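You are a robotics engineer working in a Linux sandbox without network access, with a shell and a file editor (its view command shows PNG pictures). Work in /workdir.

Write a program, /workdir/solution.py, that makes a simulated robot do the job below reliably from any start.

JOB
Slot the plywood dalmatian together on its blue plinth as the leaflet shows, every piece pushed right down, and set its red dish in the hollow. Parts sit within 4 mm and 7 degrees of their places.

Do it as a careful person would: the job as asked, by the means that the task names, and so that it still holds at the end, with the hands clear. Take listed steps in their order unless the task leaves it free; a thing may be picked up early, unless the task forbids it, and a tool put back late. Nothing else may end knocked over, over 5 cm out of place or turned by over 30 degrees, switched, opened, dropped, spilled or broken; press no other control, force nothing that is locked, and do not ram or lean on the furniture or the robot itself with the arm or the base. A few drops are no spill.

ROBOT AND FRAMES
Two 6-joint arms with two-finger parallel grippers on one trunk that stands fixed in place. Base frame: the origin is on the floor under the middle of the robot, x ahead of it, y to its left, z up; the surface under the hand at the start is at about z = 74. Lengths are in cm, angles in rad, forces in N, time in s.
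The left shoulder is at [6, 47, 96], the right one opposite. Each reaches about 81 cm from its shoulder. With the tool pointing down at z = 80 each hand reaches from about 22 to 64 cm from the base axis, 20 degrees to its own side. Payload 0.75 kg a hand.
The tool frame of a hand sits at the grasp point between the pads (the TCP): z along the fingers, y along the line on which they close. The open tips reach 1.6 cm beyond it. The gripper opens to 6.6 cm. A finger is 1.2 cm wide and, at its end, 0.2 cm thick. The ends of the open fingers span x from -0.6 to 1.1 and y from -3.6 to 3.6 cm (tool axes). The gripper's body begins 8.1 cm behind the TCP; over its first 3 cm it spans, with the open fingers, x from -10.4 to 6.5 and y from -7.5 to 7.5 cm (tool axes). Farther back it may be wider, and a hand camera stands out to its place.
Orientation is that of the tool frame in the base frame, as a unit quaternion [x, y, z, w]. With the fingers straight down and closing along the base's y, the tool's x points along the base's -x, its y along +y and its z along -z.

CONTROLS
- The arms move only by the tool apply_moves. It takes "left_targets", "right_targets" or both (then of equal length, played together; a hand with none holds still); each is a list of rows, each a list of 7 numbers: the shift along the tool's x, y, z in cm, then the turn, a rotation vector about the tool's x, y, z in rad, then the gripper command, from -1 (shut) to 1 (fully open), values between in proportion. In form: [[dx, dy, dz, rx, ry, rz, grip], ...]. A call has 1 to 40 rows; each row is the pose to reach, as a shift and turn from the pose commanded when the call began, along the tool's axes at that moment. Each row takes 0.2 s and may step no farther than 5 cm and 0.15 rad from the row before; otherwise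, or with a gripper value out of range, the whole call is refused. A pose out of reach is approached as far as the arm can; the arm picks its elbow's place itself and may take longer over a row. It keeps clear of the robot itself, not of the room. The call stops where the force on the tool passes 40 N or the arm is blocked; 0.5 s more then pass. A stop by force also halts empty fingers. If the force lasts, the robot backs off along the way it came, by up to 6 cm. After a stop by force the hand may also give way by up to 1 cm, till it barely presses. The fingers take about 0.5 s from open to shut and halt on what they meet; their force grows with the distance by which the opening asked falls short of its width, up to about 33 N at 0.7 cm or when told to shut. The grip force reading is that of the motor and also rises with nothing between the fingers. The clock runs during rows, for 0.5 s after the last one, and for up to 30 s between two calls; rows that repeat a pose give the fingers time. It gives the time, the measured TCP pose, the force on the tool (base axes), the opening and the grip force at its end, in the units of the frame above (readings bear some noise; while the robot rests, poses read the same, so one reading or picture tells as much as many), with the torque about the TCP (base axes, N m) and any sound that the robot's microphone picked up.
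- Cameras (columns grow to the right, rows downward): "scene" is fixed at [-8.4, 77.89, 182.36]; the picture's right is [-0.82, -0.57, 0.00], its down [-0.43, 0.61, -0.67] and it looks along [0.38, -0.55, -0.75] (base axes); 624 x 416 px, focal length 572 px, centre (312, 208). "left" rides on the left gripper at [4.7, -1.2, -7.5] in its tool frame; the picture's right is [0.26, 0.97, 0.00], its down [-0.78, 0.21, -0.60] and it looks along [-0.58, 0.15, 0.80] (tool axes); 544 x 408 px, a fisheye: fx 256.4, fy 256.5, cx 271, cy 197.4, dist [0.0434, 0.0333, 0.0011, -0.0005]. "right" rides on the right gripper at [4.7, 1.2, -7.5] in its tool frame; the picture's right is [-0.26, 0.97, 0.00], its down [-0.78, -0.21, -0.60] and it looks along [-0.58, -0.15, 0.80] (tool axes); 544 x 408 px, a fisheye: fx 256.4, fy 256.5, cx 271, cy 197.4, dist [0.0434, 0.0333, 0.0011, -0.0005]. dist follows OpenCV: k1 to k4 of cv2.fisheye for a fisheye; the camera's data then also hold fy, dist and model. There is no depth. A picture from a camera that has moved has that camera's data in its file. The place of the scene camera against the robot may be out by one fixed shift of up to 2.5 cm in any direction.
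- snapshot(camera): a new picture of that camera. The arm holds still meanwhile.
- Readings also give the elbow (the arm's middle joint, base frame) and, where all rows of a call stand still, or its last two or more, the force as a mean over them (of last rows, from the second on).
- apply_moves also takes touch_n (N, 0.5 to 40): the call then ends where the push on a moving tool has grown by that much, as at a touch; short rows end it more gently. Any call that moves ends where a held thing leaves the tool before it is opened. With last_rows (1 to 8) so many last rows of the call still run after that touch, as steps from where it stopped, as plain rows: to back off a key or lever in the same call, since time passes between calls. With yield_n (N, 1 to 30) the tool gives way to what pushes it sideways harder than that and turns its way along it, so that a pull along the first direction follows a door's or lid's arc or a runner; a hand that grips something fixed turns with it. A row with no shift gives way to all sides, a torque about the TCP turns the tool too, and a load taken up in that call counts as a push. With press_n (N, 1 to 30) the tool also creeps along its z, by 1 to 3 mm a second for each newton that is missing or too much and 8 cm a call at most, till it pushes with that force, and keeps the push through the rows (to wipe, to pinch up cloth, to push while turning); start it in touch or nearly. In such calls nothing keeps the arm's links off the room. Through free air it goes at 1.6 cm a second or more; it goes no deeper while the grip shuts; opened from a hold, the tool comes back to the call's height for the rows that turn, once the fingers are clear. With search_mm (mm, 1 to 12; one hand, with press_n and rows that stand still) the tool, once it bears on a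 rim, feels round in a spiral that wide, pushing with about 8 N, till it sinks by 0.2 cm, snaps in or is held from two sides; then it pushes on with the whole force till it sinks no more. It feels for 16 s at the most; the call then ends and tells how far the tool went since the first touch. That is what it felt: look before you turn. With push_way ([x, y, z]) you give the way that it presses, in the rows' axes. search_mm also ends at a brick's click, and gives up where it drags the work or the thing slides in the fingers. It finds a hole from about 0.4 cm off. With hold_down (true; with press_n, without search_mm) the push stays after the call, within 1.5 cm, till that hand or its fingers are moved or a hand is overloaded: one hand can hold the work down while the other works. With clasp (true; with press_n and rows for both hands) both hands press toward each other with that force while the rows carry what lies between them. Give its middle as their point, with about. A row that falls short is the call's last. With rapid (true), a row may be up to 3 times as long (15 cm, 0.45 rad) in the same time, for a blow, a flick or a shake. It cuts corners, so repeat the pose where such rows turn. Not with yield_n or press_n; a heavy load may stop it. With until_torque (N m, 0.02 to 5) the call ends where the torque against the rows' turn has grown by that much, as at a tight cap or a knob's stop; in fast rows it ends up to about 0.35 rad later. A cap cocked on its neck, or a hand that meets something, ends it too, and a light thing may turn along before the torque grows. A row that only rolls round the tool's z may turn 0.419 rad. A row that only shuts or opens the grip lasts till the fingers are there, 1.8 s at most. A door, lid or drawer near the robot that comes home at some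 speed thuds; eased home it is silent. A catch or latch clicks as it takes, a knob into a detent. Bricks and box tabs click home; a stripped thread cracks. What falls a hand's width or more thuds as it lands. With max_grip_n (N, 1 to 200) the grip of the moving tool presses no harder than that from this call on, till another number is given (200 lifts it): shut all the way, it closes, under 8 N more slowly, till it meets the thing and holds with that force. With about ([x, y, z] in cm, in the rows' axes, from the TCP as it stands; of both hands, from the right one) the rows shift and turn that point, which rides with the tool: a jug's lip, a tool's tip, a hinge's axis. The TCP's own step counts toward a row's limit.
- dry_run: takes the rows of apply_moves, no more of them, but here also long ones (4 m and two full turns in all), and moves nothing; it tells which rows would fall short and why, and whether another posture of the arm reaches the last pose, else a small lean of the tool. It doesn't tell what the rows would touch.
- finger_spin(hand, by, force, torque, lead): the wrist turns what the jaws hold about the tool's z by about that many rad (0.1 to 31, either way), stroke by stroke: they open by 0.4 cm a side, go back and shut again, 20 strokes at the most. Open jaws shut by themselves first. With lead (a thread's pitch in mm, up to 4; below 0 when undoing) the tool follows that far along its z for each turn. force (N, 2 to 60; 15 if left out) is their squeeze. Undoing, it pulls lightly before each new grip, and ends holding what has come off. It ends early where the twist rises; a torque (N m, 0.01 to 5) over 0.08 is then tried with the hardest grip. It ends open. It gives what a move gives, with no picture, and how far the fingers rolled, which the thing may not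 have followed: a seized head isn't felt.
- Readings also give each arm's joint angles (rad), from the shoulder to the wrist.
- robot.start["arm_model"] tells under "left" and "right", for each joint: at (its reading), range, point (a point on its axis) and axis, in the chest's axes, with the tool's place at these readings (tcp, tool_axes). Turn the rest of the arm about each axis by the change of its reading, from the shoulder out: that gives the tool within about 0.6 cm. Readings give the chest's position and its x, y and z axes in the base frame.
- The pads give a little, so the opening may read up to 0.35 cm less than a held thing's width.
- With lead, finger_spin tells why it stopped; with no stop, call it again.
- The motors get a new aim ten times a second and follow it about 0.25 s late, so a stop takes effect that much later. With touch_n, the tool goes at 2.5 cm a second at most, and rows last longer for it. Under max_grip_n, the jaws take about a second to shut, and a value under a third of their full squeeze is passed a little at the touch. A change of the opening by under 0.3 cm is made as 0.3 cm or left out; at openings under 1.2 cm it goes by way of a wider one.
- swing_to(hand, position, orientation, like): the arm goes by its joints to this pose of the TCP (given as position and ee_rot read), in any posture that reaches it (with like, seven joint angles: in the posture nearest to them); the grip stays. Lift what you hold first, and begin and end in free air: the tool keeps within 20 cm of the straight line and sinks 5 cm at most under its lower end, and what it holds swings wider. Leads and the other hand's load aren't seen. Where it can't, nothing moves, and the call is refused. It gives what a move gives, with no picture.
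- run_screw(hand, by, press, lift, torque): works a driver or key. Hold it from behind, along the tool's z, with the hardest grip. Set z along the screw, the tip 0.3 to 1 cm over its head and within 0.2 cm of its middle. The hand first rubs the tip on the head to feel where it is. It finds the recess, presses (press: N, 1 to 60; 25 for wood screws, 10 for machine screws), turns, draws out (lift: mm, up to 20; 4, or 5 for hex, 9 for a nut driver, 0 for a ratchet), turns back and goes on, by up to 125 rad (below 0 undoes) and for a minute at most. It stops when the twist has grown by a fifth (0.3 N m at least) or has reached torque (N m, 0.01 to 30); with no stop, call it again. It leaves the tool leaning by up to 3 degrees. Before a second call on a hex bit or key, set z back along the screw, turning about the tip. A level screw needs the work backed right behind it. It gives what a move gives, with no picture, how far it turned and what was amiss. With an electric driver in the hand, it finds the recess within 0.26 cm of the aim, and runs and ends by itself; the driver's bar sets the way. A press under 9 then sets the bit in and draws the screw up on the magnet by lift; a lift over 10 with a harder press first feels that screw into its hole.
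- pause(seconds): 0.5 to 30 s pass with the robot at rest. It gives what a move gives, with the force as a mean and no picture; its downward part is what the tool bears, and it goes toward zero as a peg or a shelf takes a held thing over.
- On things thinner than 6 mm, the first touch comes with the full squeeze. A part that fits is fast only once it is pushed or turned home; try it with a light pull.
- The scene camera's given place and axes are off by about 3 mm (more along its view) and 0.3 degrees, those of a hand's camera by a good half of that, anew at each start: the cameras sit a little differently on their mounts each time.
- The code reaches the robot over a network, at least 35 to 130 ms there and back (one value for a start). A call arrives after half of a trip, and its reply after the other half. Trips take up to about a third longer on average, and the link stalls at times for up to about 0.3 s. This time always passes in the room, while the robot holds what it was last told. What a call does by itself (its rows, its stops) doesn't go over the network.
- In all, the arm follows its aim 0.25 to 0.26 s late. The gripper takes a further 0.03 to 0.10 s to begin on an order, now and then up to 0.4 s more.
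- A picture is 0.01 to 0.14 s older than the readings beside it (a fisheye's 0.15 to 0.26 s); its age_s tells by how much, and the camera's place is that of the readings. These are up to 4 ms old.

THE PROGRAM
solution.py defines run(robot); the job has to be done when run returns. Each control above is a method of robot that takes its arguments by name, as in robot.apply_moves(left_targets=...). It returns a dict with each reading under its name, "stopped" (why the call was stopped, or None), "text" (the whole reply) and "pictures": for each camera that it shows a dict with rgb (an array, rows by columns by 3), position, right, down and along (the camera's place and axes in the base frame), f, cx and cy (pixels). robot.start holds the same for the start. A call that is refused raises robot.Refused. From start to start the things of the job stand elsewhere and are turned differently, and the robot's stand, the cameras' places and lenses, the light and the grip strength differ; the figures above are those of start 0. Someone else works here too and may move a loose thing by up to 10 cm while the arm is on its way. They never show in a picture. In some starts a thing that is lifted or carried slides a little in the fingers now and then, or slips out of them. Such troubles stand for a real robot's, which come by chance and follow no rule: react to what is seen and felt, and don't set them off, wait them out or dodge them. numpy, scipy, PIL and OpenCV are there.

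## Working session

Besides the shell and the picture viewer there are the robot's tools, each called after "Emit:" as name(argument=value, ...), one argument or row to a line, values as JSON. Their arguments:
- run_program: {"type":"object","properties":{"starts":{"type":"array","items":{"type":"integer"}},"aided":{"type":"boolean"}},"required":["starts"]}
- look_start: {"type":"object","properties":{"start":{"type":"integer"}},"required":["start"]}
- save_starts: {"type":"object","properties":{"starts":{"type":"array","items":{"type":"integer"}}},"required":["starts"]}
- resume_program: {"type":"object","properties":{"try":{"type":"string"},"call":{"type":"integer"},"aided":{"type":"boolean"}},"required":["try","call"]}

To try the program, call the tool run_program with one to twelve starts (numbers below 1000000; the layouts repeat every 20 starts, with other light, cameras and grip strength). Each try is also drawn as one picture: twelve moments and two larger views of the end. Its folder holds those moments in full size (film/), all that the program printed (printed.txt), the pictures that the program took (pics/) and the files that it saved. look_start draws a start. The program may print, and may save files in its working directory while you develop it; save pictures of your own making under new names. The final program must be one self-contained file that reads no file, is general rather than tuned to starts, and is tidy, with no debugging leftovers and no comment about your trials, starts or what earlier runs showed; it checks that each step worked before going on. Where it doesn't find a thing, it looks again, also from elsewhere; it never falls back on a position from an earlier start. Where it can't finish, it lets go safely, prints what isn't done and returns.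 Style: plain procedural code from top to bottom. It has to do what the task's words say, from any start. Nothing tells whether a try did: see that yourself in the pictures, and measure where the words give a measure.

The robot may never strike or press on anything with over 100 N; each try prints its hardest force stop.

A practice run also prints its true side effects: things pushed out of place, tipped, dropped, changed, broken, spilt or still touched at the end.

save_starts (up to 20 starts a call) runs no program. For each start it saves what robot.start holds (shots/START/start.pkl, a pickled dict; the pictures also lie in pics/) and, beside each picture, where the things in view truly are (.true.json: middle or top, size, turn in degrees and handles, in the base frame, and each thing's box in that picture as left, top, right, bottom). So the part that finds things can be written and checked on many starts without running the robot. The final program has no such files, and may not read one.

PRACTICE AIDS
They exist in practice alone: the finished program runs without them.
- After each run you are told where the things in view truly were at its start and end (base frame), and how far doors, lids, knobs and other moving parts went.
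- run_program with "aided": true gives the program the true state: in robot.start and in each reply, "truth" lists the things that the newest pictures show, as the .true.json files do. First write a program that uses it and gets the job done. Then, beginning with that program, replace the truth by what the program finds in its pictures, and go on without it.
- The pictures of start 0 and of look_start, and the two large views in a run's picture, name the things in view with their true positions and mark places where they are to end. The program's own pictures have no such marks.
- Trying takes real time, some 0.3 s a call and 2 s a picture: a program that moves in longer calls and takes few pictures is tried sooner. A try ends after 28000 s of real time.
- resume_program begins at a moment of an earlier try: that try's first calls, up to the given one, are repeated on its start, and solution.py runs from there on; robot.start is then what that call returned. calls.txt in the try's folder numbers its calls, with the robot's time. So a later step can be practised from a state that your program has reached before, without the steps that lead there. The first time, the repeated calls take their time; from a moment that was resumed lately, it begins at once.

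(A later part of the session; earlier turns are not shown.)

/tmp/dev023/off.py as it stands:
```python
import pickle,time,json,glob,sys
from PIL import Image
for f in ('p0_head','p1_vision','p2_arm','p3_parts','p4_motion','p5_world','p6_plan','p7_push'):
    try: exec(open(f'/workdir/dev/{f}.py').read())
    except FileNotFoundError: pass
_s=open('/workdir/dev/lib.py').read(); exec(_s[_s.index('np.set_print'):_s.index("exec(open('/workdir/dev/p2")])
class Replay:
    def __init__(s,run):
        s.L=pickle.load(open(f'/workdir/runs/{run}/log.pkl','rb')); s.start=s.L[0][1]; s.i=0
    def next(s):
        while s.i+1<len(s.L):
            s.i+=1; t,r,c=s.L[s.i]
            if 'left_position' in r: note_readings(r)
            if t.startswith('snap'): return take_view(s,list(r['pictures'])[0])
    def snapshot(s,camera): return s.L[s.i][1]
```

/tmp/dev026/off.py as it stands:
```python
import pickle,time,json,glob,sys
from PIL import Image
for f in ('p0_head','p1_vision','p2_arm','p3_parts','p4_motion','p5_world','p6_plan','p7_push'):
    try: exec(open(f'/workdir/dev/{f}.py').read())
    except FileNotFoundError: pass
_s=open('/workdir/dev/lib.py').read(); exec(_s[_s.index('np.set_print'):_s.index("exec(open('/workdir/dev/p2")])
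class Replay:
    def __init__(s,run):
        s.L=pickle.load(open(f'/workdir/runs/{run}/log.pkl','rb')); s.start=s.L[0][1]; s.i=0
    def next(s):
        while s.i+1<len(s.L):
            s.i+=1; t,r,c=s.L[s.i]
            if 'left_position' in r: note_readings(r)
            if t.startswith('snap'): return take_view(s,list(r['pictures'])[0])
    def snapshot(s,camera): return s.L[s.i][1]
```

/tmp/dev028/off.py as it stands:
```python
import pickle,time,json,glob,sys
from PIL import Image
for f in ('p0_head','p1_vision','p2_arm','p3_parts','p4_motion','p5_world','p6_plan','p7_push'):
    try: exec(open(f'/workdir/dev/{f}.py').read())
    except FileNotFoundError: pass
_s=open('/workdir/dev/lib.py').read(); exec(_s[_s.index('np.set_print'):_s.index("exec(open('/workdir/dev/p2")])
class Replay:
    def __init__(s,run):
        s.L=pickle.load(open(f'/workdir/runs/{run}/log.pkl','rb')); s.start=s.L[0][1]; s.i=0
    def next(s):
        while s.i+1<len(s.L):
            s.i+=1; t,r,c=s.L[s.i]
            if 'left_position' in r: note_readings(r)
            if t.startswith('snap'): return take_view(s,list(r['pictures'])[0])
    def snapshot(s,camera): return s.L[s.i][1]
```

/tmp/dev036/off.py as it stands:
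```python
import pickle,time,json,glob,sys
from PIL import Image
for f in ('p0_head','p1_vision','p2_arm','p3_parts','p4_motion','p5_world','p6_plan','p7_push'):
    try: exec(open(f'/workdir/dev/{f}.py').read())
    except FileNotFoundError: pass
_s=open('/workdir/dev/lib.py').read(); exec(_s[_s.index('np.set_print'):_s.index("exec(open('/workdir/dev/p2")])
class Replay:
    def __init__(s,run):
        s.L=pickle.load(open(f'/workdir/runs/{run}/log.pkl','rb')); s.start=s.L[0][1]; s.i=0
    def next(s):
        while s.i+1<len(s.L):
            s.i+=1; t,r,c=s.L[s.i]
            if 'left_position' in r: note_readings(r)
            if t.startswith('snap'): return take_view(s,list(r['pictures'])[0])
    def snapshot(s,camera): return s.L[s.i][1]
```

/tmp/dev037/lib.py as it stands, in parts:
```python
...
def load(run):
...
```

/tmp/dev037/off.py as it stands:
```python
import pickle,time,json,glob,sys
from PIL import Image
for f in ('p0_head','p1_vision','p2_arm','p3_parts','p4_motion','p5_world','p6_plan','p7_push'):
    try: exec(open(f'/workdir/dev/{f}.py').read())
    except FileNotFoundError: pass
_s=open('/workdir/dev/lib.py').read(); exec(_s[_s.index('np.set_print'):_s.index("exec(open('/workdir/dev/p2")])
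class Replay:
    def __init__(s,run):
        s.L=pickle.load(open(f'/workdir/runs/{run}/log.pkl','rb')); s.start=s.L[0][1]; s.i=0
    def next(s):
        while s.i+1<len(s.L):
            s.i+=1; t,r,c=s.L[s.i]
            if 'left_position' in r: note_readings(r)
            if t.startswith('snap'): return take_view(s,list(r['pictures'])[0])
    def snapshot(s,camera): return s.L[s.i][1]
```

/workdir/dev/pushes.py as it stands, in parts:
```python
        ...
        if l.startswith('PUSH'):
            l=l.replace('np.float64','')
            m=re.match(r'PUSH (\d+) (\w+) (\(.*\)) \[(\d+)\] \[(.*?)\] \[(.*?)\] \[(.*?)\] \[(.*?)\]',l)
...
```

View /workdir/runs/038_start142/film.png

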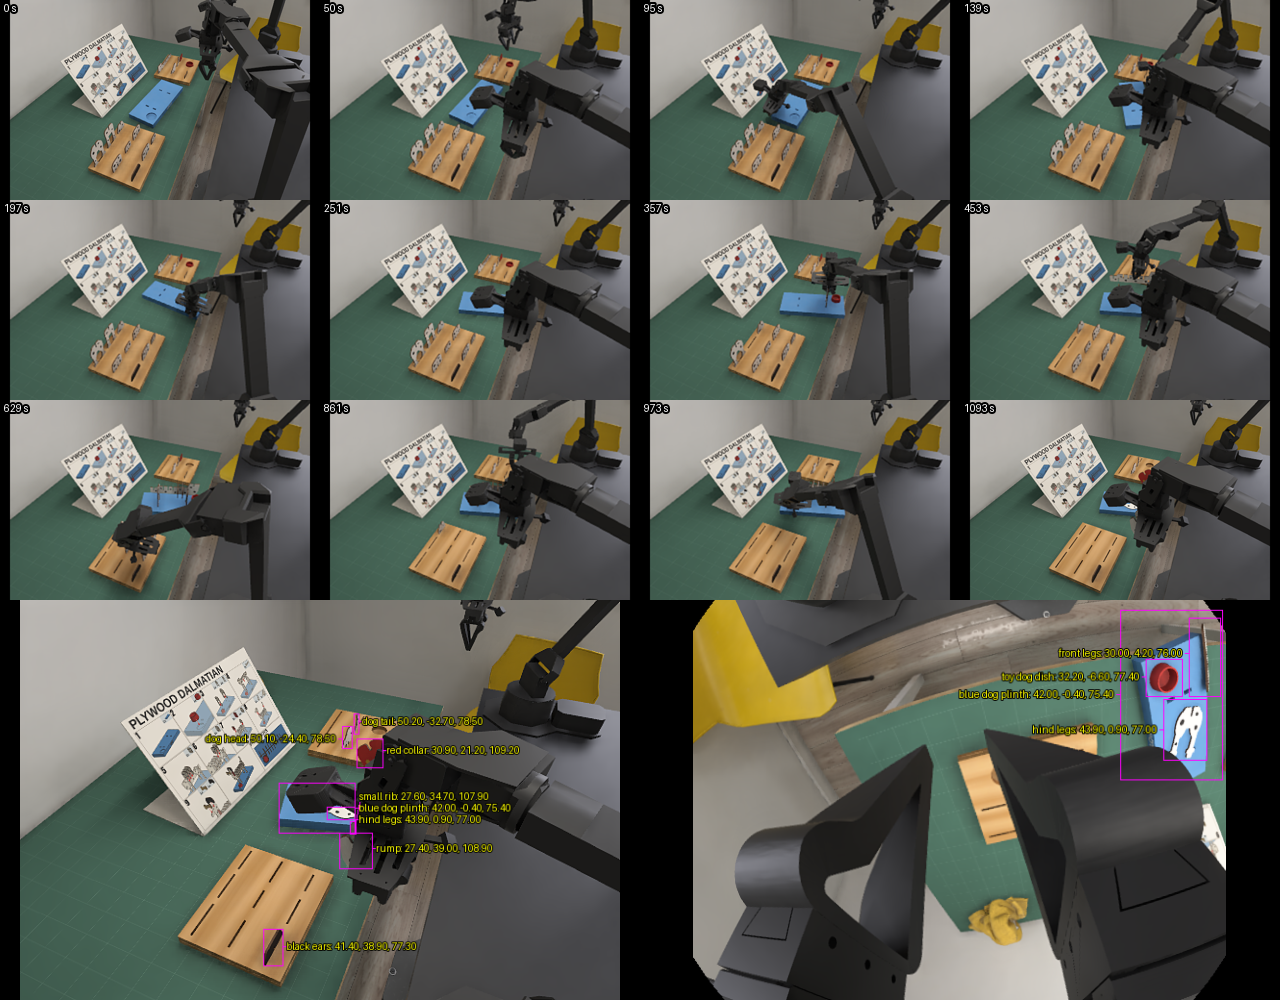

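```bash
cd /workdir; cat dev/ev.py; python3 dev/ev.py 038_start142 502 527 left plinth backbone rump | cut -c1-260
```

```text
# usage: ev.py RUN first last hand names...
import pickle,numpy as np,sys
run,a,b,h=sys.argv[1],int(sys.argv[2]),int(sys.argv[3]),sys.argv[4]
L=pickle.load(open(f'/workdir/runs/{run}/log.pkl','rb'))
for i,(t,r,c) in enumerate(L):
    if a<=i<=b:
        if t!='apply_moves': print(i,'snap'); continue
        print(i,r[h+'_position'],r[h+'_force'],r[h+'_gripper_width'],*[f"| {n} {x['centre']} y{x['yaw']:.0f} t{x['tilt']}" for n in sys.argv[5:] for x in r.get('truth',[]) if n in x['name'].split()[-1:] or x['name']==n],'STOP' if r['stopped'] else '')
502 [50.02, 3.43, 92.14] [0.0, 0.0, -4.3] 1.98 | plinth [41.8, -0.1, 75.4] y17 t0 | backbone [41.6, -0.3, 87.1] y13 t2 | rump [50.8, 1.8, 86.3] y-77 t2 
503 snap
504 [46.29, 9.22, 82.16] [0.7, -1.0, 1.9] 0.0 | plinth [41.8, -0.1, 75.4] y17 t0 | backbone [41.6, -0.3, 87.1] y13 t2 | rump [50.8, 1.8, 86.3] y-77 t2 
505 snap
506 [46.2, 9.28, 77.95] [1.2, -1.2, 2.5] 0.0 | plinth [41.8, -0.1, 75.4] y17 t0 | backbone [41.6, -0.3, 87.1] y13 t2 | rump [50.8, 1.8, 86.3] y-77 t2 
507 [46.52, 8.58, 77.94] [-5.0, 3.0, 1.3] 0.0 | plinth [41.8, -0.1, 75.4] y17 t0 | backbone [41.6, -0.3, 87.1] y13 t2 | rump [50.8, 1.8, 86.3] y-77 t2 
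508 [47.21, 7.83, 78.33] [-9.5, 9.4, 7.7] 0.0 | plinth [42.0, -0.3, 75.4] y16 t0 | backbone [41.8, -0.5, 87.1] y11 t2 | rump [51.1, 1.3, 86.3] y-79 t2 
509 [47.75, 6.97, 78.35] [-5.7, 5.4, 2.1] 0.0 | plinth [42.0, -0.4, 75.4] y16 t0 | backbone [41.9, -0.6, 87.1] y11 t2 | rump [51.1, 1.1, 86.3] y-79 t2 
510 [48.12, 6.08, 78.34] [-5.7, 4.9, 2.8] 0.0 | plinth [42.0, -0.4, 75.4] y16 t0 | backbone [41.9, -0.6, 87.1] y10 t2 | rump [51.1, 1.1, 86.3] y-79 t2 
511 [48.47, 5.17, 78.32] [-5.9, 6.2, 3.3] 0.0 | plinth [42.0, -0.4, 75.4] y15 t0 | backbone [41.9, -0.6, 87.1] y10 t2 | rump [51.2, 1.1, 86.3] y-79 t2 
512 [48.89, 4.42, 78.31] [-6.6, 5.9, 4.8] 0.0 | plinth [42.0, -0.4, 75.4] y15 t0 | backbone [41.9, -0.6, 87.1] y10 t2 | rump [51.2, 1.1, 86.3] y-79 t2 
513 [49.33, 3.57, 78.28] [-6.4, 6.7, 4.9] 0.0 | plinth [42.0, -0.4, 75.4] y15 t0 | backbone [41.5, -0.9, 86.1] y13 t3 | rump [50.6, 1.2, 85.6] y-78 t3 
514 [49.73, 2.82, 78.27] [-6.5, 7.7, 3.9] 0.0 | plinth [42.1, -0.4, 75.4] y15 t0 | backbone [41.7, -1.9, 86.3] y13 t8 | rump [50.8, 0.3, 85.8] y-77 t8 
515 [50.07, 2.01, 78.27] [-6.5, 7.5, 3.2] 0.0 | plinth [42.1, -0.4, 75.4] y15 t0 | backbone [41.5, -0.9, 86.1] y13 t2 | rump [50.6, 1.2, 85.5] y-80 t2 
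516 [50.23, 1.05, 78.25] [-7.2, 9.4, 5.0] 0.0 | plinth [42.1, -0.5, 75.4] y15 t0 | backbone [41.4, -1.1, 86.1] y12 t3 | rump [50.6, 0.9, 85.6] y-85 t3 
517 [50.43, 0.13, 78.29] [-7.7, 10.4, 5.1] 0.0 | plinth [42.1, -0.5, 75.4] y15 t0 | backbone [41.6, -1.9, 86.3] y11 t8 | rump [50.9, 0.0, 85.8] y-86 t8 
518 [50.67, -0.85, 78.49] [-6.9, 9.8, 6.1] 0.0 | plinth [42.1, -0.5, 75.4] y15 t0 | backbone [42.0, -3.3, 86.5] y11 t16 | rump [51.2, -1.4, 86.0] y-86 t16 
519 [50.7, -1.05, 78.41] [12.0, -2.9, 3.3] 0.0 | plinth [42.1, -0.5, 75.4] y15 t0 | backbone [42.0, -3.6, 86.5] y11 t18 | rump [51.2, -1.6, 86.0] y-86 t18 
520 [50.54, -1.0, 78.44] [2.2, 3.2, 2.7] 0.0 | plinth [42.1, -0.5, 75.4] y15 t0 | backbone [41.9, -3.6, 86.5] y11 t18 | rump [51.1, -1.6, 86.1] y-86 t18 
521 [50.59, 0.38, 80.4] [10.4, -8.3, -4.5] 0.0 | plinth [42.0, -0.4, 75.4] y15 t0 | backbone [41.6, -0.5, 87.2] y4 t0 | rump [51.0, 0.2, 86.5] y-93 t0 
522 [50.85, 0.82, 87.83] [0.0, -0.7, -3.7] 0.0 | plinth [42.0, -0.4, 75.4] y15 t0 | backbone [41.7, 2.0, 92.1] y-11 t8 | rump [50.9, 0.1, 93.0] y-101 t6 
523 [51.0, 0.66, 89.72] [12.2, -9.4, -0.9] 0.0 | plinth [42.0, -0.4, 75.4] y15 t0 | backbone [41.7, 1.9, 93.7] y-11 t10 | rump [50.9, 0.1, 94.9] y-101 t7 
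524 snap
525 [49.39, 1.87, 100.91] [-3.5, 3.2, -1.4] 0.0 | plinth [42.0, -0.4, 75.4] y15 t0 | backbone [40.1, 3.0, 105.0] y-11 t9 | rump [49.3, 1.2, 106.2] y-101 t7 
526 snap
527 [36.39, 4.19, 101.14] [6.8, -7.2, 1.7] 0.0 | plinth [42.0, -0.4, 75.4] y15 t0 | backbone [30.2, -3.7, 104.5] y38 t22 | rump [37.5, 2.2, 105.5] y-49 t22 
```

```bash
cd /workdir; python3 dev/ev.py 038_start142 476 503 left plinth backbone rump 'front legs' 'hind legs' | cut -c1-260 | grep -v snap
```

```text
476 [55.87, 24.68, 81.43] [3.2, -0.9, -3.6] 0.29 | plinth [41.8, -0.1, 75.4] y17 t0 | backbone [41.5, -0.1, 87.1] y15 t0 | rump [56.1, 23.5, 79.6] y-91 t1 | front legs [35.7, -1.6, 82.3] y-74 t1 | hind legs [48.5, 1.8, 82.3] y-75 t2 
478 [49.99, 3.61, 92.49] [1.7, -1.5, 1.4] 0.29 | plinth [41.8, -0.1, 75.4] y17 t0 | backbone [41.5, -0.1, 87.1] y15 t0 | rump [50.6, 2.3, 90.7] y-73 t0 | front legs [35.7, -1.6, 82.3] y-74 t1 | hind legs [48.5, 1.8, 82.3] y-75 t2 
480 [50.14, 3.86, 91.93] [0.5, -0.9, 1.6] 0.29 | plinth [41.8, -0.1, 75.4] y17 t0 | backbone [41.5, -0.1, 87.1] y15 t0 | rump [50.8, 2.6, 90.2] y-74 t1 | front legs [35.7, -1.6, 82.3] y-74 t1 | hind legs [48.5, 1.8, 82.3] y-75 t2 
482 [50.04, 4.01, 91.55] [-1.2, 0.3, 0.6] 0.29 | plinth [41.8, -0.1, 75.4] y17 t0 | backbone [41.5, -0.1, 87.1] y15 t0 | rump [50.6, 2.7, 89.8] y-74 t0 | front legs [35.7, -1.6, 82.3] y-74 t1 | hind legs [48.5, 1.8, 82.3] y-75 t2 
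483 [49.88, 3.99, 91.46] [0.6, 0.0, 0.4] 0.29 | plinth [41.8, -0.1, 75.4] y17 t0 | backbone [41.5, -0.1, 87.1] y15 t0 | rump [50.5, 2.7, 89.7] y-74 t0 | front legs [35.7, -1.6, 82.3] y-74 t1 | hind legs [48.5, 1.8, 82.3] y-75 t2 
484 [50.03, 3.66, 92.04] [0.9, -0.4, 1.7] 0.29 | plinth [41.8, -0.1, 75.4] y17 t0 | backbone [41.5, -0.1, 87.1] y15 t0 | rump [50.6, 2.4, 90.3] y-74 t1 | front legs [35.7, -1.6, 82.3] y-74 t1 | hind legs [48.5, 1.8, 82.3] y-75 t2 
485 [49.91, 3.62, 91.31] [2.1, -2.5, 1.6] 0.29 | plinth [41.8, -0.1, 75.4] y17 t0 | backbone [41.5, -0.1, 87.1] y15 t0 | rump [50.6, 2.3, 89.5] y-74 t1 | front legs [35.7, -1.6, 82.3] y-74 t1 | hind legs [48.5, 1.8, 82.3] y-75 t2 
486 [49.96, 3.57, 90.72] [2.0, -0.7, 2.1] 0.29 | plinth [41.8, -0.1, 75.4] y17 t0 | backbone [41.5, -0.1, 87.1] y15 t0 | rump [50.6, 2.3, 88.9] y-74 t1 | front legs [35.8, -1.6, 82.3] y-74 t1 | hind legs [48.5, 1.8, 82.3] y-75 t1 
487 [49.96, 3.45, 90.18] [-0.4, -1.0, 1.5] 0.29 | plinth [41.8, -0.1, 75.4] y17 t0 | backbone [41.5, -0.1, 87.1] y15 t0 | rump [50.6, 2.2, 88.4] y-74 t2 | front legs [35.8, -1.6, 82.3] y-74 t1 | hind legs [48.5, 1.8, 82.3] y-75 t1 
490 [49.94, 3.59, 90.28] [3.4, -3.8, 1.6] 0.29 | plinth [41.8, -0.1, 75.4] y17 t0 | backbone [41.5, 0.0, 87.1] y15 t0 | rump [50.6, 2.4, 88.1] y-74 t2 | front legs [35.7, -1.6, 82.3] y-74 t1 | hind legs [48.5, 1.8, 82.3] y-75 t1 
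491 [49.86, 3.59, 89.8] [-1.2, 0.9, 2.1] 0.29 | plinth [41.8, -0.1, 75.4] y17 t0 | backbone [41.4, 0.0, 87.1] y15 t0 | rump [50.5, 2.4, 87.6] y-75 t3 | front legs [35.7, -1.6, 82.3] y-74 t1 | hind legs [48.5, 1.9, 82.3] y-75 t2 
492 [50.02, 3.58, 89.27] [0.6, -2.1, 2.1] 0.29 | plinth [41.8, -0.1, 75.4] y17 t0 | backbone [41.6, 0.0, 87.1] y15 t0 | rump [50.7, 2.3, 87.1] y-74 t3 | front legs [35.8, -1.6, 82.3] y-74 t1 | hind legs [48.5, 1.9, 82.3] y-76 t1 
493 [50.15, 3.49, 88.72] [1.7, -0.6, 1.8] 0.29 | plinth [41.8, -0.1, 75.4] y17 t0 | backbone [41.7, 0.0, 87.2] y15 t1 | rump [50.8, 2.3, 86.5] y-74 t3 | front legs [35.8, -1.5, 82.3] y-74 t0 | hind legs [48.6, 1.8, 82.3] y-76 t1 
495 [50.05, 3.42, 88.59] [4.3, -5.2, -0.7] 0.29 | plinth [41.8, -0.1, 75.4] y17 t0 | backbone [41.6, -0.1, 87.1] y14 t2 | rump [50.7, 2.2, 86.4] y-75 t2 | front legs [35.8, -1.6, 82.3] y-74 t0 | hind legs [48.6, 1.8, 82.2] y-76 t1 
496 [49.92, 3.48, 88.56] [6.9, -6.8, 1.7] 0.29 | plinth [41.8, -0.1, 75.4] y17 t0 | backbone [41.5, -0.2, 87.1] y15 t2 | rump [50.6, 2.2, 86.4] y-75 t2 | front legs [35.7, -1.6, 82.3] y-74 t1 | hind legs [48.5, 1.8, 82.2] y-76 t2 
498 [49.93, 3.68, 88.87] [-7.9, 5.6, -0.5] 0.29 | plinth [41.8, -0.1, 75.4] y17 t0 | backbone [41.4, 0.0, 87.1] y15 t1 | rump [50.5, 2.4, 86.7] y-75 t3 | front legs [35.7, -1.6, 82.3] y-74 t1 | hind legs [48.4, 1.9, 82.3] y-76 t1 
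499 [50.06, 3.58, 88.82] [-7.4, 6.9, 0.0] 0.29 | plinth [41.8, -0.1, 75.4] y17 t0 | backbone [41.6, 0.0, 87.1] y15 t1 | rump [50.7, 2.3, 86.6] y-75 t3 | front legs [35.8, -1.6, 82.3] y-74 t0 | hind legs [48.5, 1.9, 82.2] y-76 t1 
500 [50.09, 3.42, 88.85] [-7.2, 7.0, -0.4] 0.29 | plinth [41.8, -0.1, 75.4] y17 t0 | backbone [41.6, -0.1, 87.1] y14 t1 | rump [50.7, 2.2, 86.7] y-75 t3 | front legs [35.8, -1.6, 82.3] y-74 t1 | hind legs [48.5, 1.8, 82.2] y-76 t2 
501 [50.09, 3.35, 88.92] [-6.3, 6.5, -0.2] 1.98 | plinth [41.8, -0.1, 75.4] y17 t0 | backbone [41.6, -0.3, 87.1] y13 t2 | rump [50.8, 1.9, 86.3] y-77 t1 | front legs [35.8, -1.6, 82.3] y-74 t0 | hind legs [48.6, 1.6, 82.1] y-77 t3 
502 [50.02, 3.43, 92.14] [0.0, 0.0, -4.3] 1.98 | plinth [41.8, -0.1, 75.4] y17 t0 | backbone [41.6, -0.3, 87.1] y13 t2 | rump [50.8, 1.8, 86.3] y-77 t2 | front legs [35.8, -1.6, 82.3] y-74 t0 | hind legs [48.6, 1.6, 82.1] y-77 t3 
```

```bash
cd /workdir; python3 - <<'EOF'
import pickle,numpy as np
for run in ('038_start142','038_start147'):
    L=pickle.load(open(f'runs/{run}/log.pkl','rb')); last=None
    for i,(t,r,c) in enumerate(L):
        tr={x['name']:x for x in r.get('truth',[])}
        if 'front legs' in tr and 'hind legs' in tr:
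            z=(tr['front legs']['centre'][2],tr['hind legs']['centre'][2])
            if last is None or max(abs(z[0]-last[0]),abs(z[1]-last[1]))>0.25:
                if i>200: print(run,i,t,z,tr.get('backbone',{}).get('centre'),r.get('left_position'),r.get('left_gripper_width'),r.get('right_position'),r.get('right_gripper_width'))
                last=z
EOF
grep -n "#####" runs/038_start142/debug.txt runs/038_start147/debug.txt
```

```text
038_start142 418 apply_moves (81.5, 82.2) [41.4, -0.2, 86.8] [45.56, 2.89, 89.78] 0.29 [23.6, -39.31, 104.11] 2.37
038_start142 420 apply_moves (82.3, 82.4) [41.5, -0.2, 87.9] [45.61, 2.8, 91.01] 0.29 [23.6, -39.31, 104.11] 2.37
038_start142 501 apply_moves (82.3, 82.1) [41.6, -0.3, 87.1] [50.09, 3.35, 88.92] 1.98 [24.74, -39.23, 104.89] 2.37
038_start142 513 apply_moves (81.2, 81.3) [41.5, -0.9, 86.1] [49.33, 3.57, 78.28] 0.0 [24.75, -39.24, 104.9] 2.37
038_start142 514 apply_moves (81.4, 81.6) [41.7, -1.9, 86.3] [49.73, 2.82, 78.27] 0.0 [24.75, -39.24, 104.9] 2.37
038_start142 515 apply_moves (81.1, 81.3) [41.5, -0.9, 86.1] [50.07, 2.01, 78.27] 0.0 [24.75, -39.24, 104.9] 2.37
038_start142 517 apply_moves (81.3, 81.6) [41.6, -1.9, 86.3] [50.43, 0.13, 78.29] 0.0 [24.75, -39.24, 104.9] 2.37
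038_start142 518 apply_moves (81.7, 82.0) [42.0, -3.3, 86.5] [50.67, -0.85, 78.49] 0.0 [24.75, -39.24, 104.9] 2.37
038_start142 521 apply_moves (82.3, 82.3) [41.6, -0.5, 87.2] [50.59, 0.38, 80.4] 0.0 [24.75, -39.24, 104.9] 2.37
038_start142 522 apply_moves (76.0, 77.0) [41.7, 2.0, 92.1] [50.85, 0.82, 87.83] 0.0 [24.75, -39.24, 104.9] 2.37
038_start147 449 apply_moves (81.5, 81.1) [36.9, -4.4, 86.2] [44.67, 0.56, 91.1] 0.29 [23.62, -38.78, 103.8] 2.39
038_start147 450 apply_moves (82.3, 81.1) [37.2, -3.8, 86.8] [45.02, 0.63, 90.82] 0.29 [23.62, -38.79, 103.79] 2.39
runs/038_start142/debug.txt:4:##### dish 18
runs/038_start142/debug.txt:88:##### front legs 143
runs/038_start142/debug.txt:106:##### hind legs 169
runs/038_start142/debug.txt:124:##### backbone 192
runs/038_start142/debug.txt:173:##### large rib a 239
runs/038_start142/debug.txt:205:##### large rib b 277
runs/038_start142/debug.txt:235:##### large rib c 310
runs/038_start142/debug.txt:275:##### small rib a 353
runs/038_start142/debug.txt:300:##### small rib b 386
runs/038_start142/debug.txt:343:##### collar 429
runs/038_start142/debug.txt:376:##### rump 467
runs/038_start142/debug.txt:404:##### tail 503
runs/038_start147/debug.txt:4:##### dish 18
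runs/038_start147/debug.txt:60:##### front legs 99
runs/038_start147/debug.txt:79:##### hind legs 122
runs/038_start147/debug.txt:107:##### backbone 156
runs/038_start147/debug.txt:167:##### large rib a 213
runs/038_start147/debug.txt:217:##### large rib b 265
runs/038_start147/debug.txt:247:##### large rib c 302
runs/038_start147/debug.txt:291:##### small rib a 351
runs/038_start147/debug.txt:316:##### small rib b 378
runs/038_start147/debug.txt:345:##### collar 409
runs/038_start147/debug.txt:369:##### rump 436
runs/038_start147/debug.txt:439:##### tail 508
runs/038_start147/debug.txt:592:##### hind legs 692
runs/038_start147/debug.txt:597:##### tail 697
runs/038_start147/debug.txt:600:##### head 700
runs/038_start147/debug.txt:736:##### dish 846
```

```bash
cd /workdir; sed -n 300,375p runs/038_start142/debug.txt | sed 's/np.float64//g' | cut -c1-200; python3 - <<'EOF'
import pickle,numpy as np
L=pickle.load(open(f'/workdir/runs/038_start142/log.pkl','rb'))
for i in range(404,429):
    t,r,c=L[i]
    if t=='apply_moves':
        tr=r['truth']
        print(i,r['left_position'],r['left_force'],[(x['name'][:6],x['centre'],x['yaw'],x['tilt']) for x in tr if x['name'] in('backbone',) or (x['name']=='small rib' and x['centre'][0]>45)])
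EOF
```

```text
##### small rib b 386
===== small rib b (25, 20.8, array([-1.64,  4.29,  0.  ])) 748.70 387
rack #388 [265/274] 0.93 False
at grip [-0.06 -0.14  0.06 -0.28 -0.22 -0.06]
opening 0.29
  held #392 [35/39] 0.03 0.88 [-0.04 -0.41 -0.01  0.08 -0.   -0.47]
  held #394 [34/35] 0 0.98 [-0.07 -0.43  0.01  0.03 -0.07 -0.71]
  dog #394 [1377/1423] [[ 0.01  0.03 -0.02]] [[-0.07  0.18  5.9 ]] [0.97]
  held #396 [39/41] 0.04 0.91 [ 0.05 -0.61 -0.01  0.04 -0.05  0.52]
  dog #396 [1377/1444] [[ 0.01  0.03 -0.01]] [[ 0.1  -0.09  3.55]] [0.95]
settled 4.15 [[0.08 0.06 4.26]] 401
down 3.53 [[ 0.32 -0.12  3.86]] [4.3, -3.6, 6.2]
MISS 3.86
  held #403 [35/39] 0 0.91 [ 0.05 -0.61 -0.    0.   -0.13  0.49]
  dog #403 [1393/1452] [[-0.    0.03 -0.01]] [[0.04 0.1  4.21]] [0.95]
settled 4.21 [[0.04 0.07 4.22]] 404
down 3.57 [[0.09 0.01 3.84]] [0.8, -0.3, 0.7]
  held #406 [35/39] 0 0.90 [ 0.05 -0.61 -0.    0.01 -0.18  0.44]
down 2.94 [[ 0.09 -0.07  3.24]] [1.6, 0.0, 2.5]
down 2.94 [[ 0.01 -0.01  3.12]] [0.7, -0.7, 2.6]
down 2.30 [[0.09 0.05 2.58]] [-0.3, 0.8, 2.0]
  held #410 [35/36] 0 0.97 [ 0.05 -0.62 -0.    0.05 -0.2   0.38]
down 1.68 [[-0.01 -0.15  2.02]] [1.4, -0.6, 2.2]
  held #411 [35/36] 0 0.97 [ 0.05 -0.62 -0.01  0.09 -0.22  0.32]
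  dog #411 [1357/1416] [[ 0.    0.01 -0.01]] [[-0.03 -0.12  2.  ]] [0.96]
settled 2.30 [[ 0.05 -0.03  2.47]] 413
down 1.53 [[ 0.05 -0.08  1.75]] [-0.1, -0.9, 2.6]
down 0.77 [[ 0.16 -0.09  1.05]] [0.9, -1.4, 2.7]
  held #416 [34/37] 0 0.92 [ 0.06 -0.62 -0.01  0.11 -0.23  0.36]
down 0.15 [[ 0.27 -0.18  0.79]] [2.7, -2.0, 6.5]
down 0.00 [[ 0.11 -0.12  0.72]] [-1.4, 2.8, 6.3]
MISS 0.72
  held #419 [33/34] 0 0.97 [ 0.09 -0.61 -0.02  0.15 -0.24  0.48]
  dog #419 [1185/1318] [[0.06 0.05 0.09]] [[-0.   -0.05  1.15]] [0.93]
settled 2.35 [[-0.04  0.04  2.34]] 421
down 1.57 [[ 0.07 -0.09  1.71]] [1.5, -0.5, 2.0]
down 0.78 [[ 0.13 -0.16  0.88]] [2.5, -3.1, 3.1]
down 0.00 [[ 0.2 -0.3  0.5]] [2.7, -2.0, 6.6]
press [[ 0.26 -0.19  0.45]] [1.0, 0.3, 7.9]
  held #425 [33/38] 0 0.88 [ 0.13 -0.59 -0.    0.14 -0.24  0.74]
  dog #425 [1061/1166] [[ 0.05 -0.03  0.02]] [[ 0.02 -0.06  0.05]] [0.96]
relaxed [[-0.02 -0.01  0.16]] [-5.8, 7.0, -1.2]
placed #429 [1390/1508] 0.94 [-0.   -0.07 -0.04  0.2  -0.27  0.32]
##### collar 429
===== collar (25, 14.4, array([1.39, 4.39, 0.  ])) 821.90 430
rack #432 [406/447] 0.93 False
at grip [ 0.01  0.07  0.04 -0.6   0.18 -0.2 ]
opening 0.29
  held #440 [40/47] 0 0.85 [-0.04  0.02 -0.01  0.03 -0.01 -0.24]
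  held #442 [33/42] 0 0.80 [-0.02  0.01 -0.01 -0.    0.06 -0.12]
  dog #442 [1213/1419] [[ 0.08  0.05 -0.01]] [[ 0.15 -0.85  4.43]] [0.9]
  held #444 [49/54] 0.04 0.86 [-0.1  -0.54 -0.05  0.16 -0.01 -0.91]
  dog #444 [1214/1387] [[ 0.1   0.09 -0.01]] [[ 0.32 -0.11  2.4 ]] [0.94]
settled 2.95 [[-0.1   0.02  2.94]] 447
down 2.33 [[-0.05  0.03  2.42]] [1.2, 2.0, 3.3]
down 1.70 [[0.02 0.05 1.77]] [0.9, 1.5, 2.0]
  held #449 [45/50] 0.03 0.87 [ 0.03 -0.4  -0.03  0.12 -0.02  0.44]
  dog #449 [1200/1342] [[ 0.08  0.03 -0.02]] [[0.06 0.23 1.92]] [0.97]
settled 1.70 [[ 0.01 -0.1   1.57]] 451
down 0.85 [[0.24 0.07 1.16]] [0.7, 1.6, 4.1]
  held #453 [42/46] 0 0.91 [ 0.03 -0.4  -0.04  0.16 -0.04  0.49]
down 0.26 [[0.47 0.41 1.11]] [1.6, 3.2, 9.3]
MISS 1.11
  held #455 [46/53] 0 0.87 [ 0.03 -0.41 -0.03  0.22 -0.04  0.55]
  dog #455 [1253/1425] [[ 0.02  0.11 -0.01]] [[ 0.06 -0.06  1.52]] [0.92]
settled 1.75 [[0.04 0.04 1.76]] 457
down 1.17 [[0.02 0.03 1.47]] [0.6, 1.2, 1.2]
  held #459 [49/53] 0 0.91 [ 0.03 -0.41 -0.03  0.23 -0.01  0.58]
down 0.57 [[0.01 0.06 0.8 ]] [1.0, 1.7, 2.2]
down 0.58 [[-0.01  0.04  0.71]] [1.3, 1.4, 1.7]
down 0.00 [[-0.04  0.04  0.17]] [1.5, 0.8, 2.2]
press [[ 0.09  0.17 -0.08]] [1.4, 0.5, 4.3]
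  held #463 [42/45] 0 0.93 [ 0.03 -0.41 -0.03  0.2   0.01  0.57]
  dog #463 [1200/1350] [[ 0.07  0.08 -0.03]] [[ 0.11  0.24 -0.09]] [0.94]
relaxed [[-0.02 -0.07 -0.06]] [-4.1, -5.5, -0.5]
placed #467 [1340/1424] 0.91 [-0.04 -0.01  0.03 -0.51  0.03 -0.05]
404 [45.69, 2.95, 91.6] [0.8, -0.3, 0.7] [('small ', [46.4, 1.2, 89.0], -73.0, 7), ('backbo', [41.5, -0.2, 86.0], 17.0, 0)]
405 [45.7, 2.87, 91.0] [1.6, 0.0, 2.5] [('small ', [46.4, 1.2, 88.4], -73.0, 7), ('backbo', [41.6, -0.2, 86.0], 17.0, 0)]
407 [45.61, 2.9, 90.88] [0.7, -0.7, 2.6] [('small ', [46.3, 1.2, 88.2], -73.0, 7), ('backbo', [41.5, -0.2, 86.0], 17.0, 0)]
408 [45.67, 2.96, 90.36] [-0.3, 0.8, 2.0] [('small ', [46.4, 1.3, 87.7], -73.0, 7), ('backbo', [41.6, -0.2, 86.0], 17.0, 0)]
409 [45.63, 2.75, 89.79] [1.4, -0.6, 2.2] [('small ', [46.3, 1.1, 87.2], -73.0, 7), ('backbo', [41.5, -0.2, 86.0], 17.0, 0)]
412 [45.68, 2.88, 90.24] [-0.8, -0.3, 1.5] [('small ', [46.4, 1.2, 87.6], -72.0, 7), ('backbo', [41.6, -0.2, 86.0], 17.0, 0)]
413 [45.67, 2.83, 89.51] [-0.1, -0.9, 2.6] [('small ', [46.4, 1.2, 86.9], -73.0, 7), ('backbo', [41.6, -0.2, 86.0], 17.0, 0)]
414 [45.77, 2.85, 88.81] [0.9, -1.4, 2.7] [('small ', [46.5, 1.2, 86.2], -73.0, 7), ('backbo', [41.7, -0.2, 86.0], 17.0, 2)]
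415 [45.86, 2.8, 88.54] [2.7, -2.0, 6.5] [('small ', [46.6, 1.1, 85.9], -72.0, 6), ('backbo', [41.8, -0.3, 86.0], 18.0, 3)]
417 [45.72, 2.81, 88.48] [-1.4, 2.8, 6.3] [('small ', [46.5, 1.1, 85.9], -73.0, 6), ('backbo', [41.7, -0.3, 86.0], 17.0, 3)]
418 [45.56, 2.89, 89.78] [2.5, -2.6, 0.8] [('small ', [46.3, 1.2, 87.2], -72.0, 7), ('backbo', [41.4, -0.2, 86.8], 17.0, 3)]
420 [45.61, 2.8, 91.01] [0.2, 0.4, 1.4] [('small ', [46.3, 1.2, 88.4], -72.0, 8), ('backbo', [41.5, -0.2, 87.9], 17.0, 4)]
421 [45.72, 2.71, 90.37] [1.5, -0.5, 2.0] [('small ', [46.4, 1.1, 87.7], -72.0, 8), ('backbo', [41.6, -0.2, 87.4], 17.0, 3)]
422 [45.76, 2.67, 89.53] [2.5, -3.1, 3.1] [('small ', [46.5, 1.0, 86.9], -72.0, 7), ('backbo', [41.7, -0.5, 87.3], 18.0, 5)]
423 [45.83, 2.58, 89.13] [2.7, -2.0, 6.6] [('small ', [46.6, 0.9, 86.5], -72.0, 7), ('backbo', [41.8, -0.6, 87.3], 17.0, 5)]
424 [45.85, 2.68, 89.09] [1.0, 0.3, 7.9] [('small ', [46.6, 1.0, 86.5], -73.0, 6), ('backbo', [41.8, -0.5, 87.2], 17.0, 4)]
426 [46.05, 2.6, 89.28] [-5.8, 7.0, -1.2] [('small ', [46.7, 1.0, 86.6], -72.0, 9), ('backbo', [41.9, -0.6, 87.3], 18.0, 7)]
427 [46.08, 2.56, 89.3] [-6.3, 6.8, -0.1] [('small ', [46.3, 1.8, 86.3], -73.0, 0), ('backbo', [41.5, 0.3, 87.1], 17.0, 0)]
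428 [45.95, 2.66, 91.84] [0.9, -0.7, -3.3] [('small ', [46.3, 1.8, 86.3], -73.0, 0), ('backbo', [41.5, 0.3, 87.1], 17.0, 0)]
```

```bash
cd /workdir; sed -n 369,440p runs/038_start147/debug.txt | sed 's/np.float64//g' | cut -c1-200; python3 dev/ev.py 038_start147 444 460 left backbone rump 'front legs' | cut -c1-260 | grep -v snap
```

```text
##### rump 436
===== rump (25, 14.1, array([-1.29,  4.79,  0.  ])) 870.00 437
rack #439 [180/201] 0.79 False
at grip [ 0.02 -0.07 -0.02  0.12  0.05 -0.12]
opening 0.29
  held #443 [38/53] 0 0.73 [-0.01 -0.   -0.08  0.17  0.   -0.09]
  held #445 [45/48] 0 0.93 [ 0.05  0.02 -0.05  0.14  0.02  0.29]
  dog #445 [1118/1183] [[ 0.03  0.01 -0.02]] [[-0.16 -0.11  4.87]] [0.96]
  held #447 [50/53] 0 0.95 [ 0.07  0.02 -0.06  0.15  0.06  0.43]
  dog #447 [1101/1173] [[-0.  0. -0.]] [[0.07 0.23 3.55]] [0.92]
settled 3.55 [[0.09 0.07 3.65]] 449
down 2.83 [[ 0.21 -0.12  3.47]] [0.1, 1.0, 5.3]
  held #451 [41/45] 0.03 0.89 [ 0.02 -0.31 -0.08  0.1  -0.05  0.24]
down 2.57 [[ 0.63 -0.21  2.87]] [3.4, -2.2, 6.0]
down 2.10 [[ 0.44 -0.13  2.43]] [0.1, 1.8, 5.5]
  held #454 [51/55] 0 0.93 [ 0.03 -0.31 -0.07  0.05 -0.03  0.3 ]
down 1.53 [[ 0.4  -0.25  2.41]] [-0.7, 1.2, 7.5]
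MISS 2.41
  held #456 [47/53] 0 0.88 [ 0.04 -0.32 -0.08  0.08  0.01  0.35]
  dog #456 [793/1093] [[ 0.11 -0.05 -0.04]] [[ 0.03 -0.25  2.2 ]] [0.75]
settled 2.76 [[ 0.12 -0.03  2.75]] 460
down 2.10 [[0.17 0.   2.32]] [0.5, -0.8, 1.9]
  held #461 [44/53] 0 0.83 [ 0.04 -0.33 -0.08  0.1   0.05  0.37]
  dog #461 [943/1124] [[ 0.08 -0.14 -0.07]] [[0.06 0.05 2.4 ]] [0.82]
settled 2.10 [[-0.04 -0.01  2.14]] 463
down 1.40 [[ 0.04 -0.11  1.63]] [-0.8, -0.4, 2.6]
down 0.70 [[ 0.17 -0.3   1.57]] [-0.3, 1.4, 8.6]
MISS 1.57
  held #466 [45/49] 0 0.91 [ 0.05 -0.34 -0.08  0.08  0.06  0.41]
  dog #466 [951/1114] [[-0.01 -0.13 -0.1 ]] [[ 0.   -0.14  1.51]] [0.91]
settled 2.15 [[-0.02 -0.01  1.9 ]] 468
down 1.43 [[ 0.1  -0.01  1.59]] [0.6, 0.9, 3.4]
down 0.72 [[ 0.36 -0.23  1.52]] [1.8, 0.6, 8.5]
MISS 1.52
  held #471 [46/51] 0 0.90 [ 0.06 -0.35 -0.07  0.07  0.07  0.47]
  dog #471 [932/1113] [[ 0.06 -0.27 -0.11]] [[ 0.07 -0.05  1.5 ]] [0.88]
settled 2.15 [[ 0.04 -0.01  2.22]] 475
down 1.43 [[-0.    0.02  1.62]] [-0.2, 0.3, 3.1]
down 0.72 [[ 0.14 -0.24  1.58]] [-0.4, 1.2, 8.9]
MISS 1.58
  held #478 [47/52] 0 0.91 [ 0.07 -0.35 -0.07  0.06  0.07  0.51]
  dog #478 [956/1133] [[ 0.1  -0.21 -0.1 ]] [[ 0.11 -0.04  1.53]] [0.89]
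settled 2.15 [[-0.02  0.01  2.04]] 481
down 1.43 [[ 0.   -0.11  1.7 ]] [-1.1, -0.9, 2.3]
  held #483 [45/50] 0 0.89 [ 0.07 -0.36 -0.05 -0.04  0.04  0.55]
down 0.80 [[ 0.04 -0.32  1.47]] [-1.6, 2.0, 6.3]
down 0.72 [[ 0.15 -0.44  1.41]] [-1.4, 1.3, 9.3]
MISS 1.41
  held #486 [43/48] 0 0.91 [ 0.07 -0.36 -0.07 -0.02  0.03  0.56]
  AMISS backbone #486 0.90 [ 0.11  0.    0.02  0.23 -2.9  -0.34]
  dog #486 [872/1087] [[ 0.12 -0.46 -0.09]] [[ 0.13 -0.16  1.49]] [0.9]
settled 2.15 [[0.03 0.04 1.93]] 490
down 1.43 [[ 0.02 -0.08  1.56]] [-0.1, 1.2, 2.5]
down 0.72 [[ 0.12 -0.3   1.47]] [0.6, 0.4, 6.9]
MISS 1.47
  held #493 [46/52] 0 0.89 [ 0.08 -0.37 -0.07 -0.05  0.02  0.58]
  AMISS backbone #493 0.89 [ 0.04  0.    0.01  0.05 -2.86 -0.36]
  dog #493 [886/1107] [[ 0.03 -0.45 -0.1 ]] [[ 0.04 -0.45  1.7 ]] [0.89]
settled 2.15 [[ 0.   -0.    2.09]] 495
down 1.43 [[-0.01  0.06  1.53]] [1.4, -1.1, 1.7]
down 0.72 [[ 0.   -0.06  0.99]] [-0.2, -0.6, 2.4]
  held #498 [43/48] 0 0.91 [ 0.08 -0.37 -0.06 -0.14 -0.03  0.65]
down 0.09 [[ 0.21 -0.24  0.77]] [2.3, -1.2, 8.2]
down 0.00 [[ 0.27 -0.28  0.7 ]] [1.8, 0.5, 7.9]
press [[-0.15  0.12 -0.21]] [-1.0, 0.6, 1.7]
  held #501 [51/54] 0 0.93 [ 0.1  -0.38 -0.09 -0.02 -0.02  0.72]
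  dog #501 [721/918] [[-0.02 -0.17 -0.12]] [[ 0.01 -0.44 -0.28]] [0.97]
relaxed [[-0.1   0.12 -0.26]] [-3.4, 2.9, -0.1]
   refit rump 0.25 1 0.85 [-0.02  0.01 -0.11 -0.19 -3.03 -0.37]
placed #508 [1062/1312] 0.85 [ 0.    0.09  0.05 -0.03 -1.35 -0.28]
##### tail 508
===== tail (30, 9.4, array([0.76, 4.95, 0.  ])) 998.30 509
444 [44.3, 0.35, 92.6] [0.5, 0.1, 2.7] 0.29 | backbone [36.8, -4.7, 86.0] y26 t0 | rump [45.1, -0.7, 90.2] y-65 t1 | front legs [31.4, -7.3, 81.1] y-64 t0 
446 [44.43, 0.79, 91.19] [2.0, -2.2, 2.2] 0.29 | backbone [36.8, -4.7, 86.0] y26 t0 | rump [45.3, -0.2, 88.8] y-64 t1 | front legs [31.4, -7.3, 81.1] y-64 t0 
448 [44.5, 0.65, 91.29] [1.2, -0.1, 1.2] 0.29 | backbone [36.8, -4.7, 86.0] y26 t0 | rump [45.4, -0.3, 88.7] y-64 t5 | front legs [31.4, -7.3, 81.1] y-64 t0 
449 [44.67, 0.56, 91.1] [0.1, 1.0, 5.3] 0.29 | backbone [36.9, -4.4, 86.2] y24 t2 | rump [45.5, -0.4, 88.5] y-64 t4 | front legs [31.3, -7.0, 81.5] y-64 t3 
450 [45.02, 0.63, 90.82] [3.4, -2.2, 6.0] 0.29 | backbone [37.2, -3.8, 86.8] y20 t6 | rump [45.9, -0.4, 88.2] y-63 t4 | front legs [31.1, -6.2, 82.3] y-69 t5 
452 [44.83, 0.63, 90.38] [0.1, 1.8, 5.5] 0.29 | backbone [37.3, -4.1, 86.7] y22 t6 | rump [45.7, -0.4, 87.8] y-64 t3 | front legs [31.3, -6.4, 82.3] y-68 t5 
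453 [44.86, 0.54, 90.36] [-0.7, 1.2, 7.5] 0.29 | backbone [37.2, -4.2, 86.6] y23 t5 | rump [45.7, -0.5, 87.7] y-64 t3 | front legs [31.3, -6.5, 82.3] y-68 t5 
455 [44.67, 0.7, 90.46] [1.7, -0.2, 1.5] 0.29 | backbone [37.0, -3.9, 86.6] y23 t5 | rump [45.5, -0.3, 87.8] y-63 t4 | front legs [31.1, -6.3, 82.3] y-68 t4 
457 [44.79, 1.21, 90.72] [-2.6, 2.3, 1.4] 0.29 | backbone [37.0, -3.8, 86.7] y23 t5 | rump [45.5, 0.2, 88.1] y-65 t5 | front legs [31.1, -6.3, 82.3] y-68 t4 
458 [44.96, 0.98, 91.09] [-0.4, 0.5, 0.9] 0.29 | backbone [37.2, -3.9, 86.6] y22 t5 | rump [45.7, -0.1, 88.5] y-65 t4 | front legs [31.2, -6.3, 82.3] y-68 t6 
459 [44.95, 1.0, 90.95] [0.7, -1.2, 1.8] 0.29 | backbone [37.2, -3.9, 86.6] y22 t5 | rump [45.7, 0.0, 88.3] y-65 t5 | front legs [31.2, -6.3, 82.3] y-68 t6 
460 [44.98, 1.06, 90.52] [0.5, -0.8, 1.9] 0.29 | backbone [37.2, -3.9, 86.6] y22 t5 | rump [45.7, 0.0, 87.9] y-65 t4 | front legs [31.2, -6.3, 82.3] y-68 t5 
```

```bash
cd /workdir; cat /tmp/hz.py; ls -la /tmp/*.py | tail -40; ls -la /tmp/held2.pkl; grep -l held2 /tmp/*.py
```

```text
# hz.py RUN zoom idx... : raw crop and each held fit
import sys,os
exec(open('/workdir/dev/off.py').read())
run=sys.argv[1]; L=pickle.load(open(f'/workdir/runs/{run}/log.pkl','rb')); F=pickle.load(open(f'/workdir/runs/{run}/fits.pkl','rb'))
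z=int(sys.argv[2]); rows=[]
for a in sys.argv[3:]:
    i=int(a); rgb=list(L[i][1]['pictures'].values())[0]['rgb']
    fs=[f for f in F if f['i']==i and f['pixel'] is not None and len(f['wanted'])==1 and not f['sigma'].any()][:3]
    P=np.concatenate([f['pixel'] for f in fs]); c=(P.min(0)+P.max(0))/2; x0,y0=int(c[0]-28),int(c[1]-45)
    base=cv2.resize(rgb[y0:y0+90,x0:x0+56],None,fx=z,fy=z,interpolation=cv2.INTER_CUBIC)
    row=[base.copy()]; cv2.putText(row[0],a,(5,20),0,.7,(255,255,0),2)
    for f in fs[:2] if len(fs)<3 else [fs[0],fs[2]]:
        im=base.copy()
        for p,h in zip(f['pixel'],f['hit']): cv2.circle(im,(int((p[0]-x0+.5)*z),int((p[1]-y0+.5)*z)),1,(0,255,0) if h else (255,0,255),-1)
        k=f['wanted'][0]; cv2.putText(im,f"{f['hits'][k]:.0f}/{f['count'][k]:.0f}",(5,20),0,.7,(255,255,0),2); row.append(im)
    while len(row)<3: row.append(base*0)
    rows.append(np.hstack(row))
if len(rows)%2: rows.append(rows[0]*0)
Image.fromarray(np.vstack([np.hstack(rows[k:k+2]) for k in range(0,len(rows),2)])).save('/tmp/x.png')
-rw-r--r-- 1 agent agent 2866 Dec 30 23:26 /tmp/f.py
-rw-r--r-- 1 agent agent 1425 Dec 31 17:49 /tmp/fb.py
-rw-r--r-- 1 agent agent  980 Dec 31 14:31 /tmp/fin.py
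-rw-r--r-- 1 agent agent 1374 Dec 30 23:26 /tmp/g.py
-rw-r--r-- 1 agent agent 1342 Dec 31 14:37 /tmp/gather.py
-rw-r--r-- 1 agent agent  848 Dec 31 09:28 /tmp/gf.py
-rw-r--r-- 1 agent agent 2249 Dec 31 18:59 /tmp/hb.py
-rw-r--r-- 1 agent agent 1069 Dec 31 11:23 /tmp/hf.py
-rw-r--r-- 1 agent agent 1560 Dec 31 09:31 /tmp/hf2.py
-rw-r--r-- 1 agent agent 1049 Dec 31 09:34 /tmp/hf3.py
-rw-r--r-- 1 agent agent 3044 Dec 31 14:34 /tmp/hr.py
-rw-r--r-- 1 agent agent  502 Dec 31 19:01 /tmp/hv.py
-rw-r--r-- 1 agent agent 1290 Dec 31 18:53 /tmp/hz.py
-rw-r--r-- 1 agent agent 1246 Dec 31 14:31 /tmp/lean.py
-rw-r--r-- 1 agent agent  821 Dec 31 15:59 /tmp/ln2.py
-rw-r--r-- 1 agent agent  736 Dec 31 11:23 /tmp/miss.py
-rw-r--r-- 1 agent agent 1149 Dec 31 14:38 /tmp/pa.py
-rw-r--r-- 1 agent agent 3290 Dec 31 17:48 /tmp/pb.py
-rw-r--r-- 1 agent agent 1267 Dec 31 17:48 /tmp/pb2.py
-rw-r--r-- 1 agent agent 1710 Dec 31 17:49 /tmp/pb3.py
-rw-r--r-- 1 agent agent 1529 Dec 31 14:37 /tmp/prof.py
-rw-r--r-- 1 agent agent 1865 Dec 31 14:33 /tmp/rel.py
-rw-r--r-- 1 agent agent  921 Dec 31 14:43 /tmp/rg.py
-rw-r--r-- 1 agent agent 1274 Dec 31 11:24 /tmp/rot.py
-rw-r--r-- 1 agent agent 2278 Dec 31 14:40 /tmp/rv.py
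-rw-r--r-- 1 agent agent  619 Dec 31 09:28 /tmp/sh2.py
-rw-r--r-- 1 agent agent 2723 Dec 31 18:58 /tmp/sl.py
-rw-r--r-- 1 agent agent  454 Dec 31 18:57 /tmp/sl2.py
-rw-r--r-- 1 agent agent 1518 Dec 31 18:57 /tmp/sl3.py
-rw-r--r-- 1 agent agent  854 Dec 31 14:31 /tmp/slide.py
-rw-r--r-- 1 agent agent 1044 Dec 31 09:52 /tmp/spot.py
-rw-r--r-- 1 agent agent 1501 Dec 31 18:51 /tmp/sr.py
-rw-r--r-- 1 agent agent 1414 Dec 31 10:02 /tmp/st.py
-rw-r--r-- 1 agent agent  564 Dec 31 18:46 /tmp/sv.py
-rw-r--r-- 1 agent agent 1091 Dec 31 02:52 /tmp/t.py
-rw-r--r-- 1 agent agent 1272 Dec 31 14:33 /tmp/tl.py
-rw-r--r-- 1 agent agent  928 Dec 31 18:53 /tmp/tr.py
-rw-r--r-- 1 agent agent  967 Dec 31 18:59 /tmp/v0.py
-rw-r--r-- 1 agent agent 1344 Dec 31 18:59 /tmp/v1.py
-rw-r--r-- 1 agent agent  739 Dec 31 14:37 /tmp/z.py
-rw-r--r-- 1 agent agent 335439592 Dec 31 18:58 /tmp/held2.pkl
/tmp/hb.py
/tmp/sl.py
/tmp/sl2.py
/tmp/sl3.py
```

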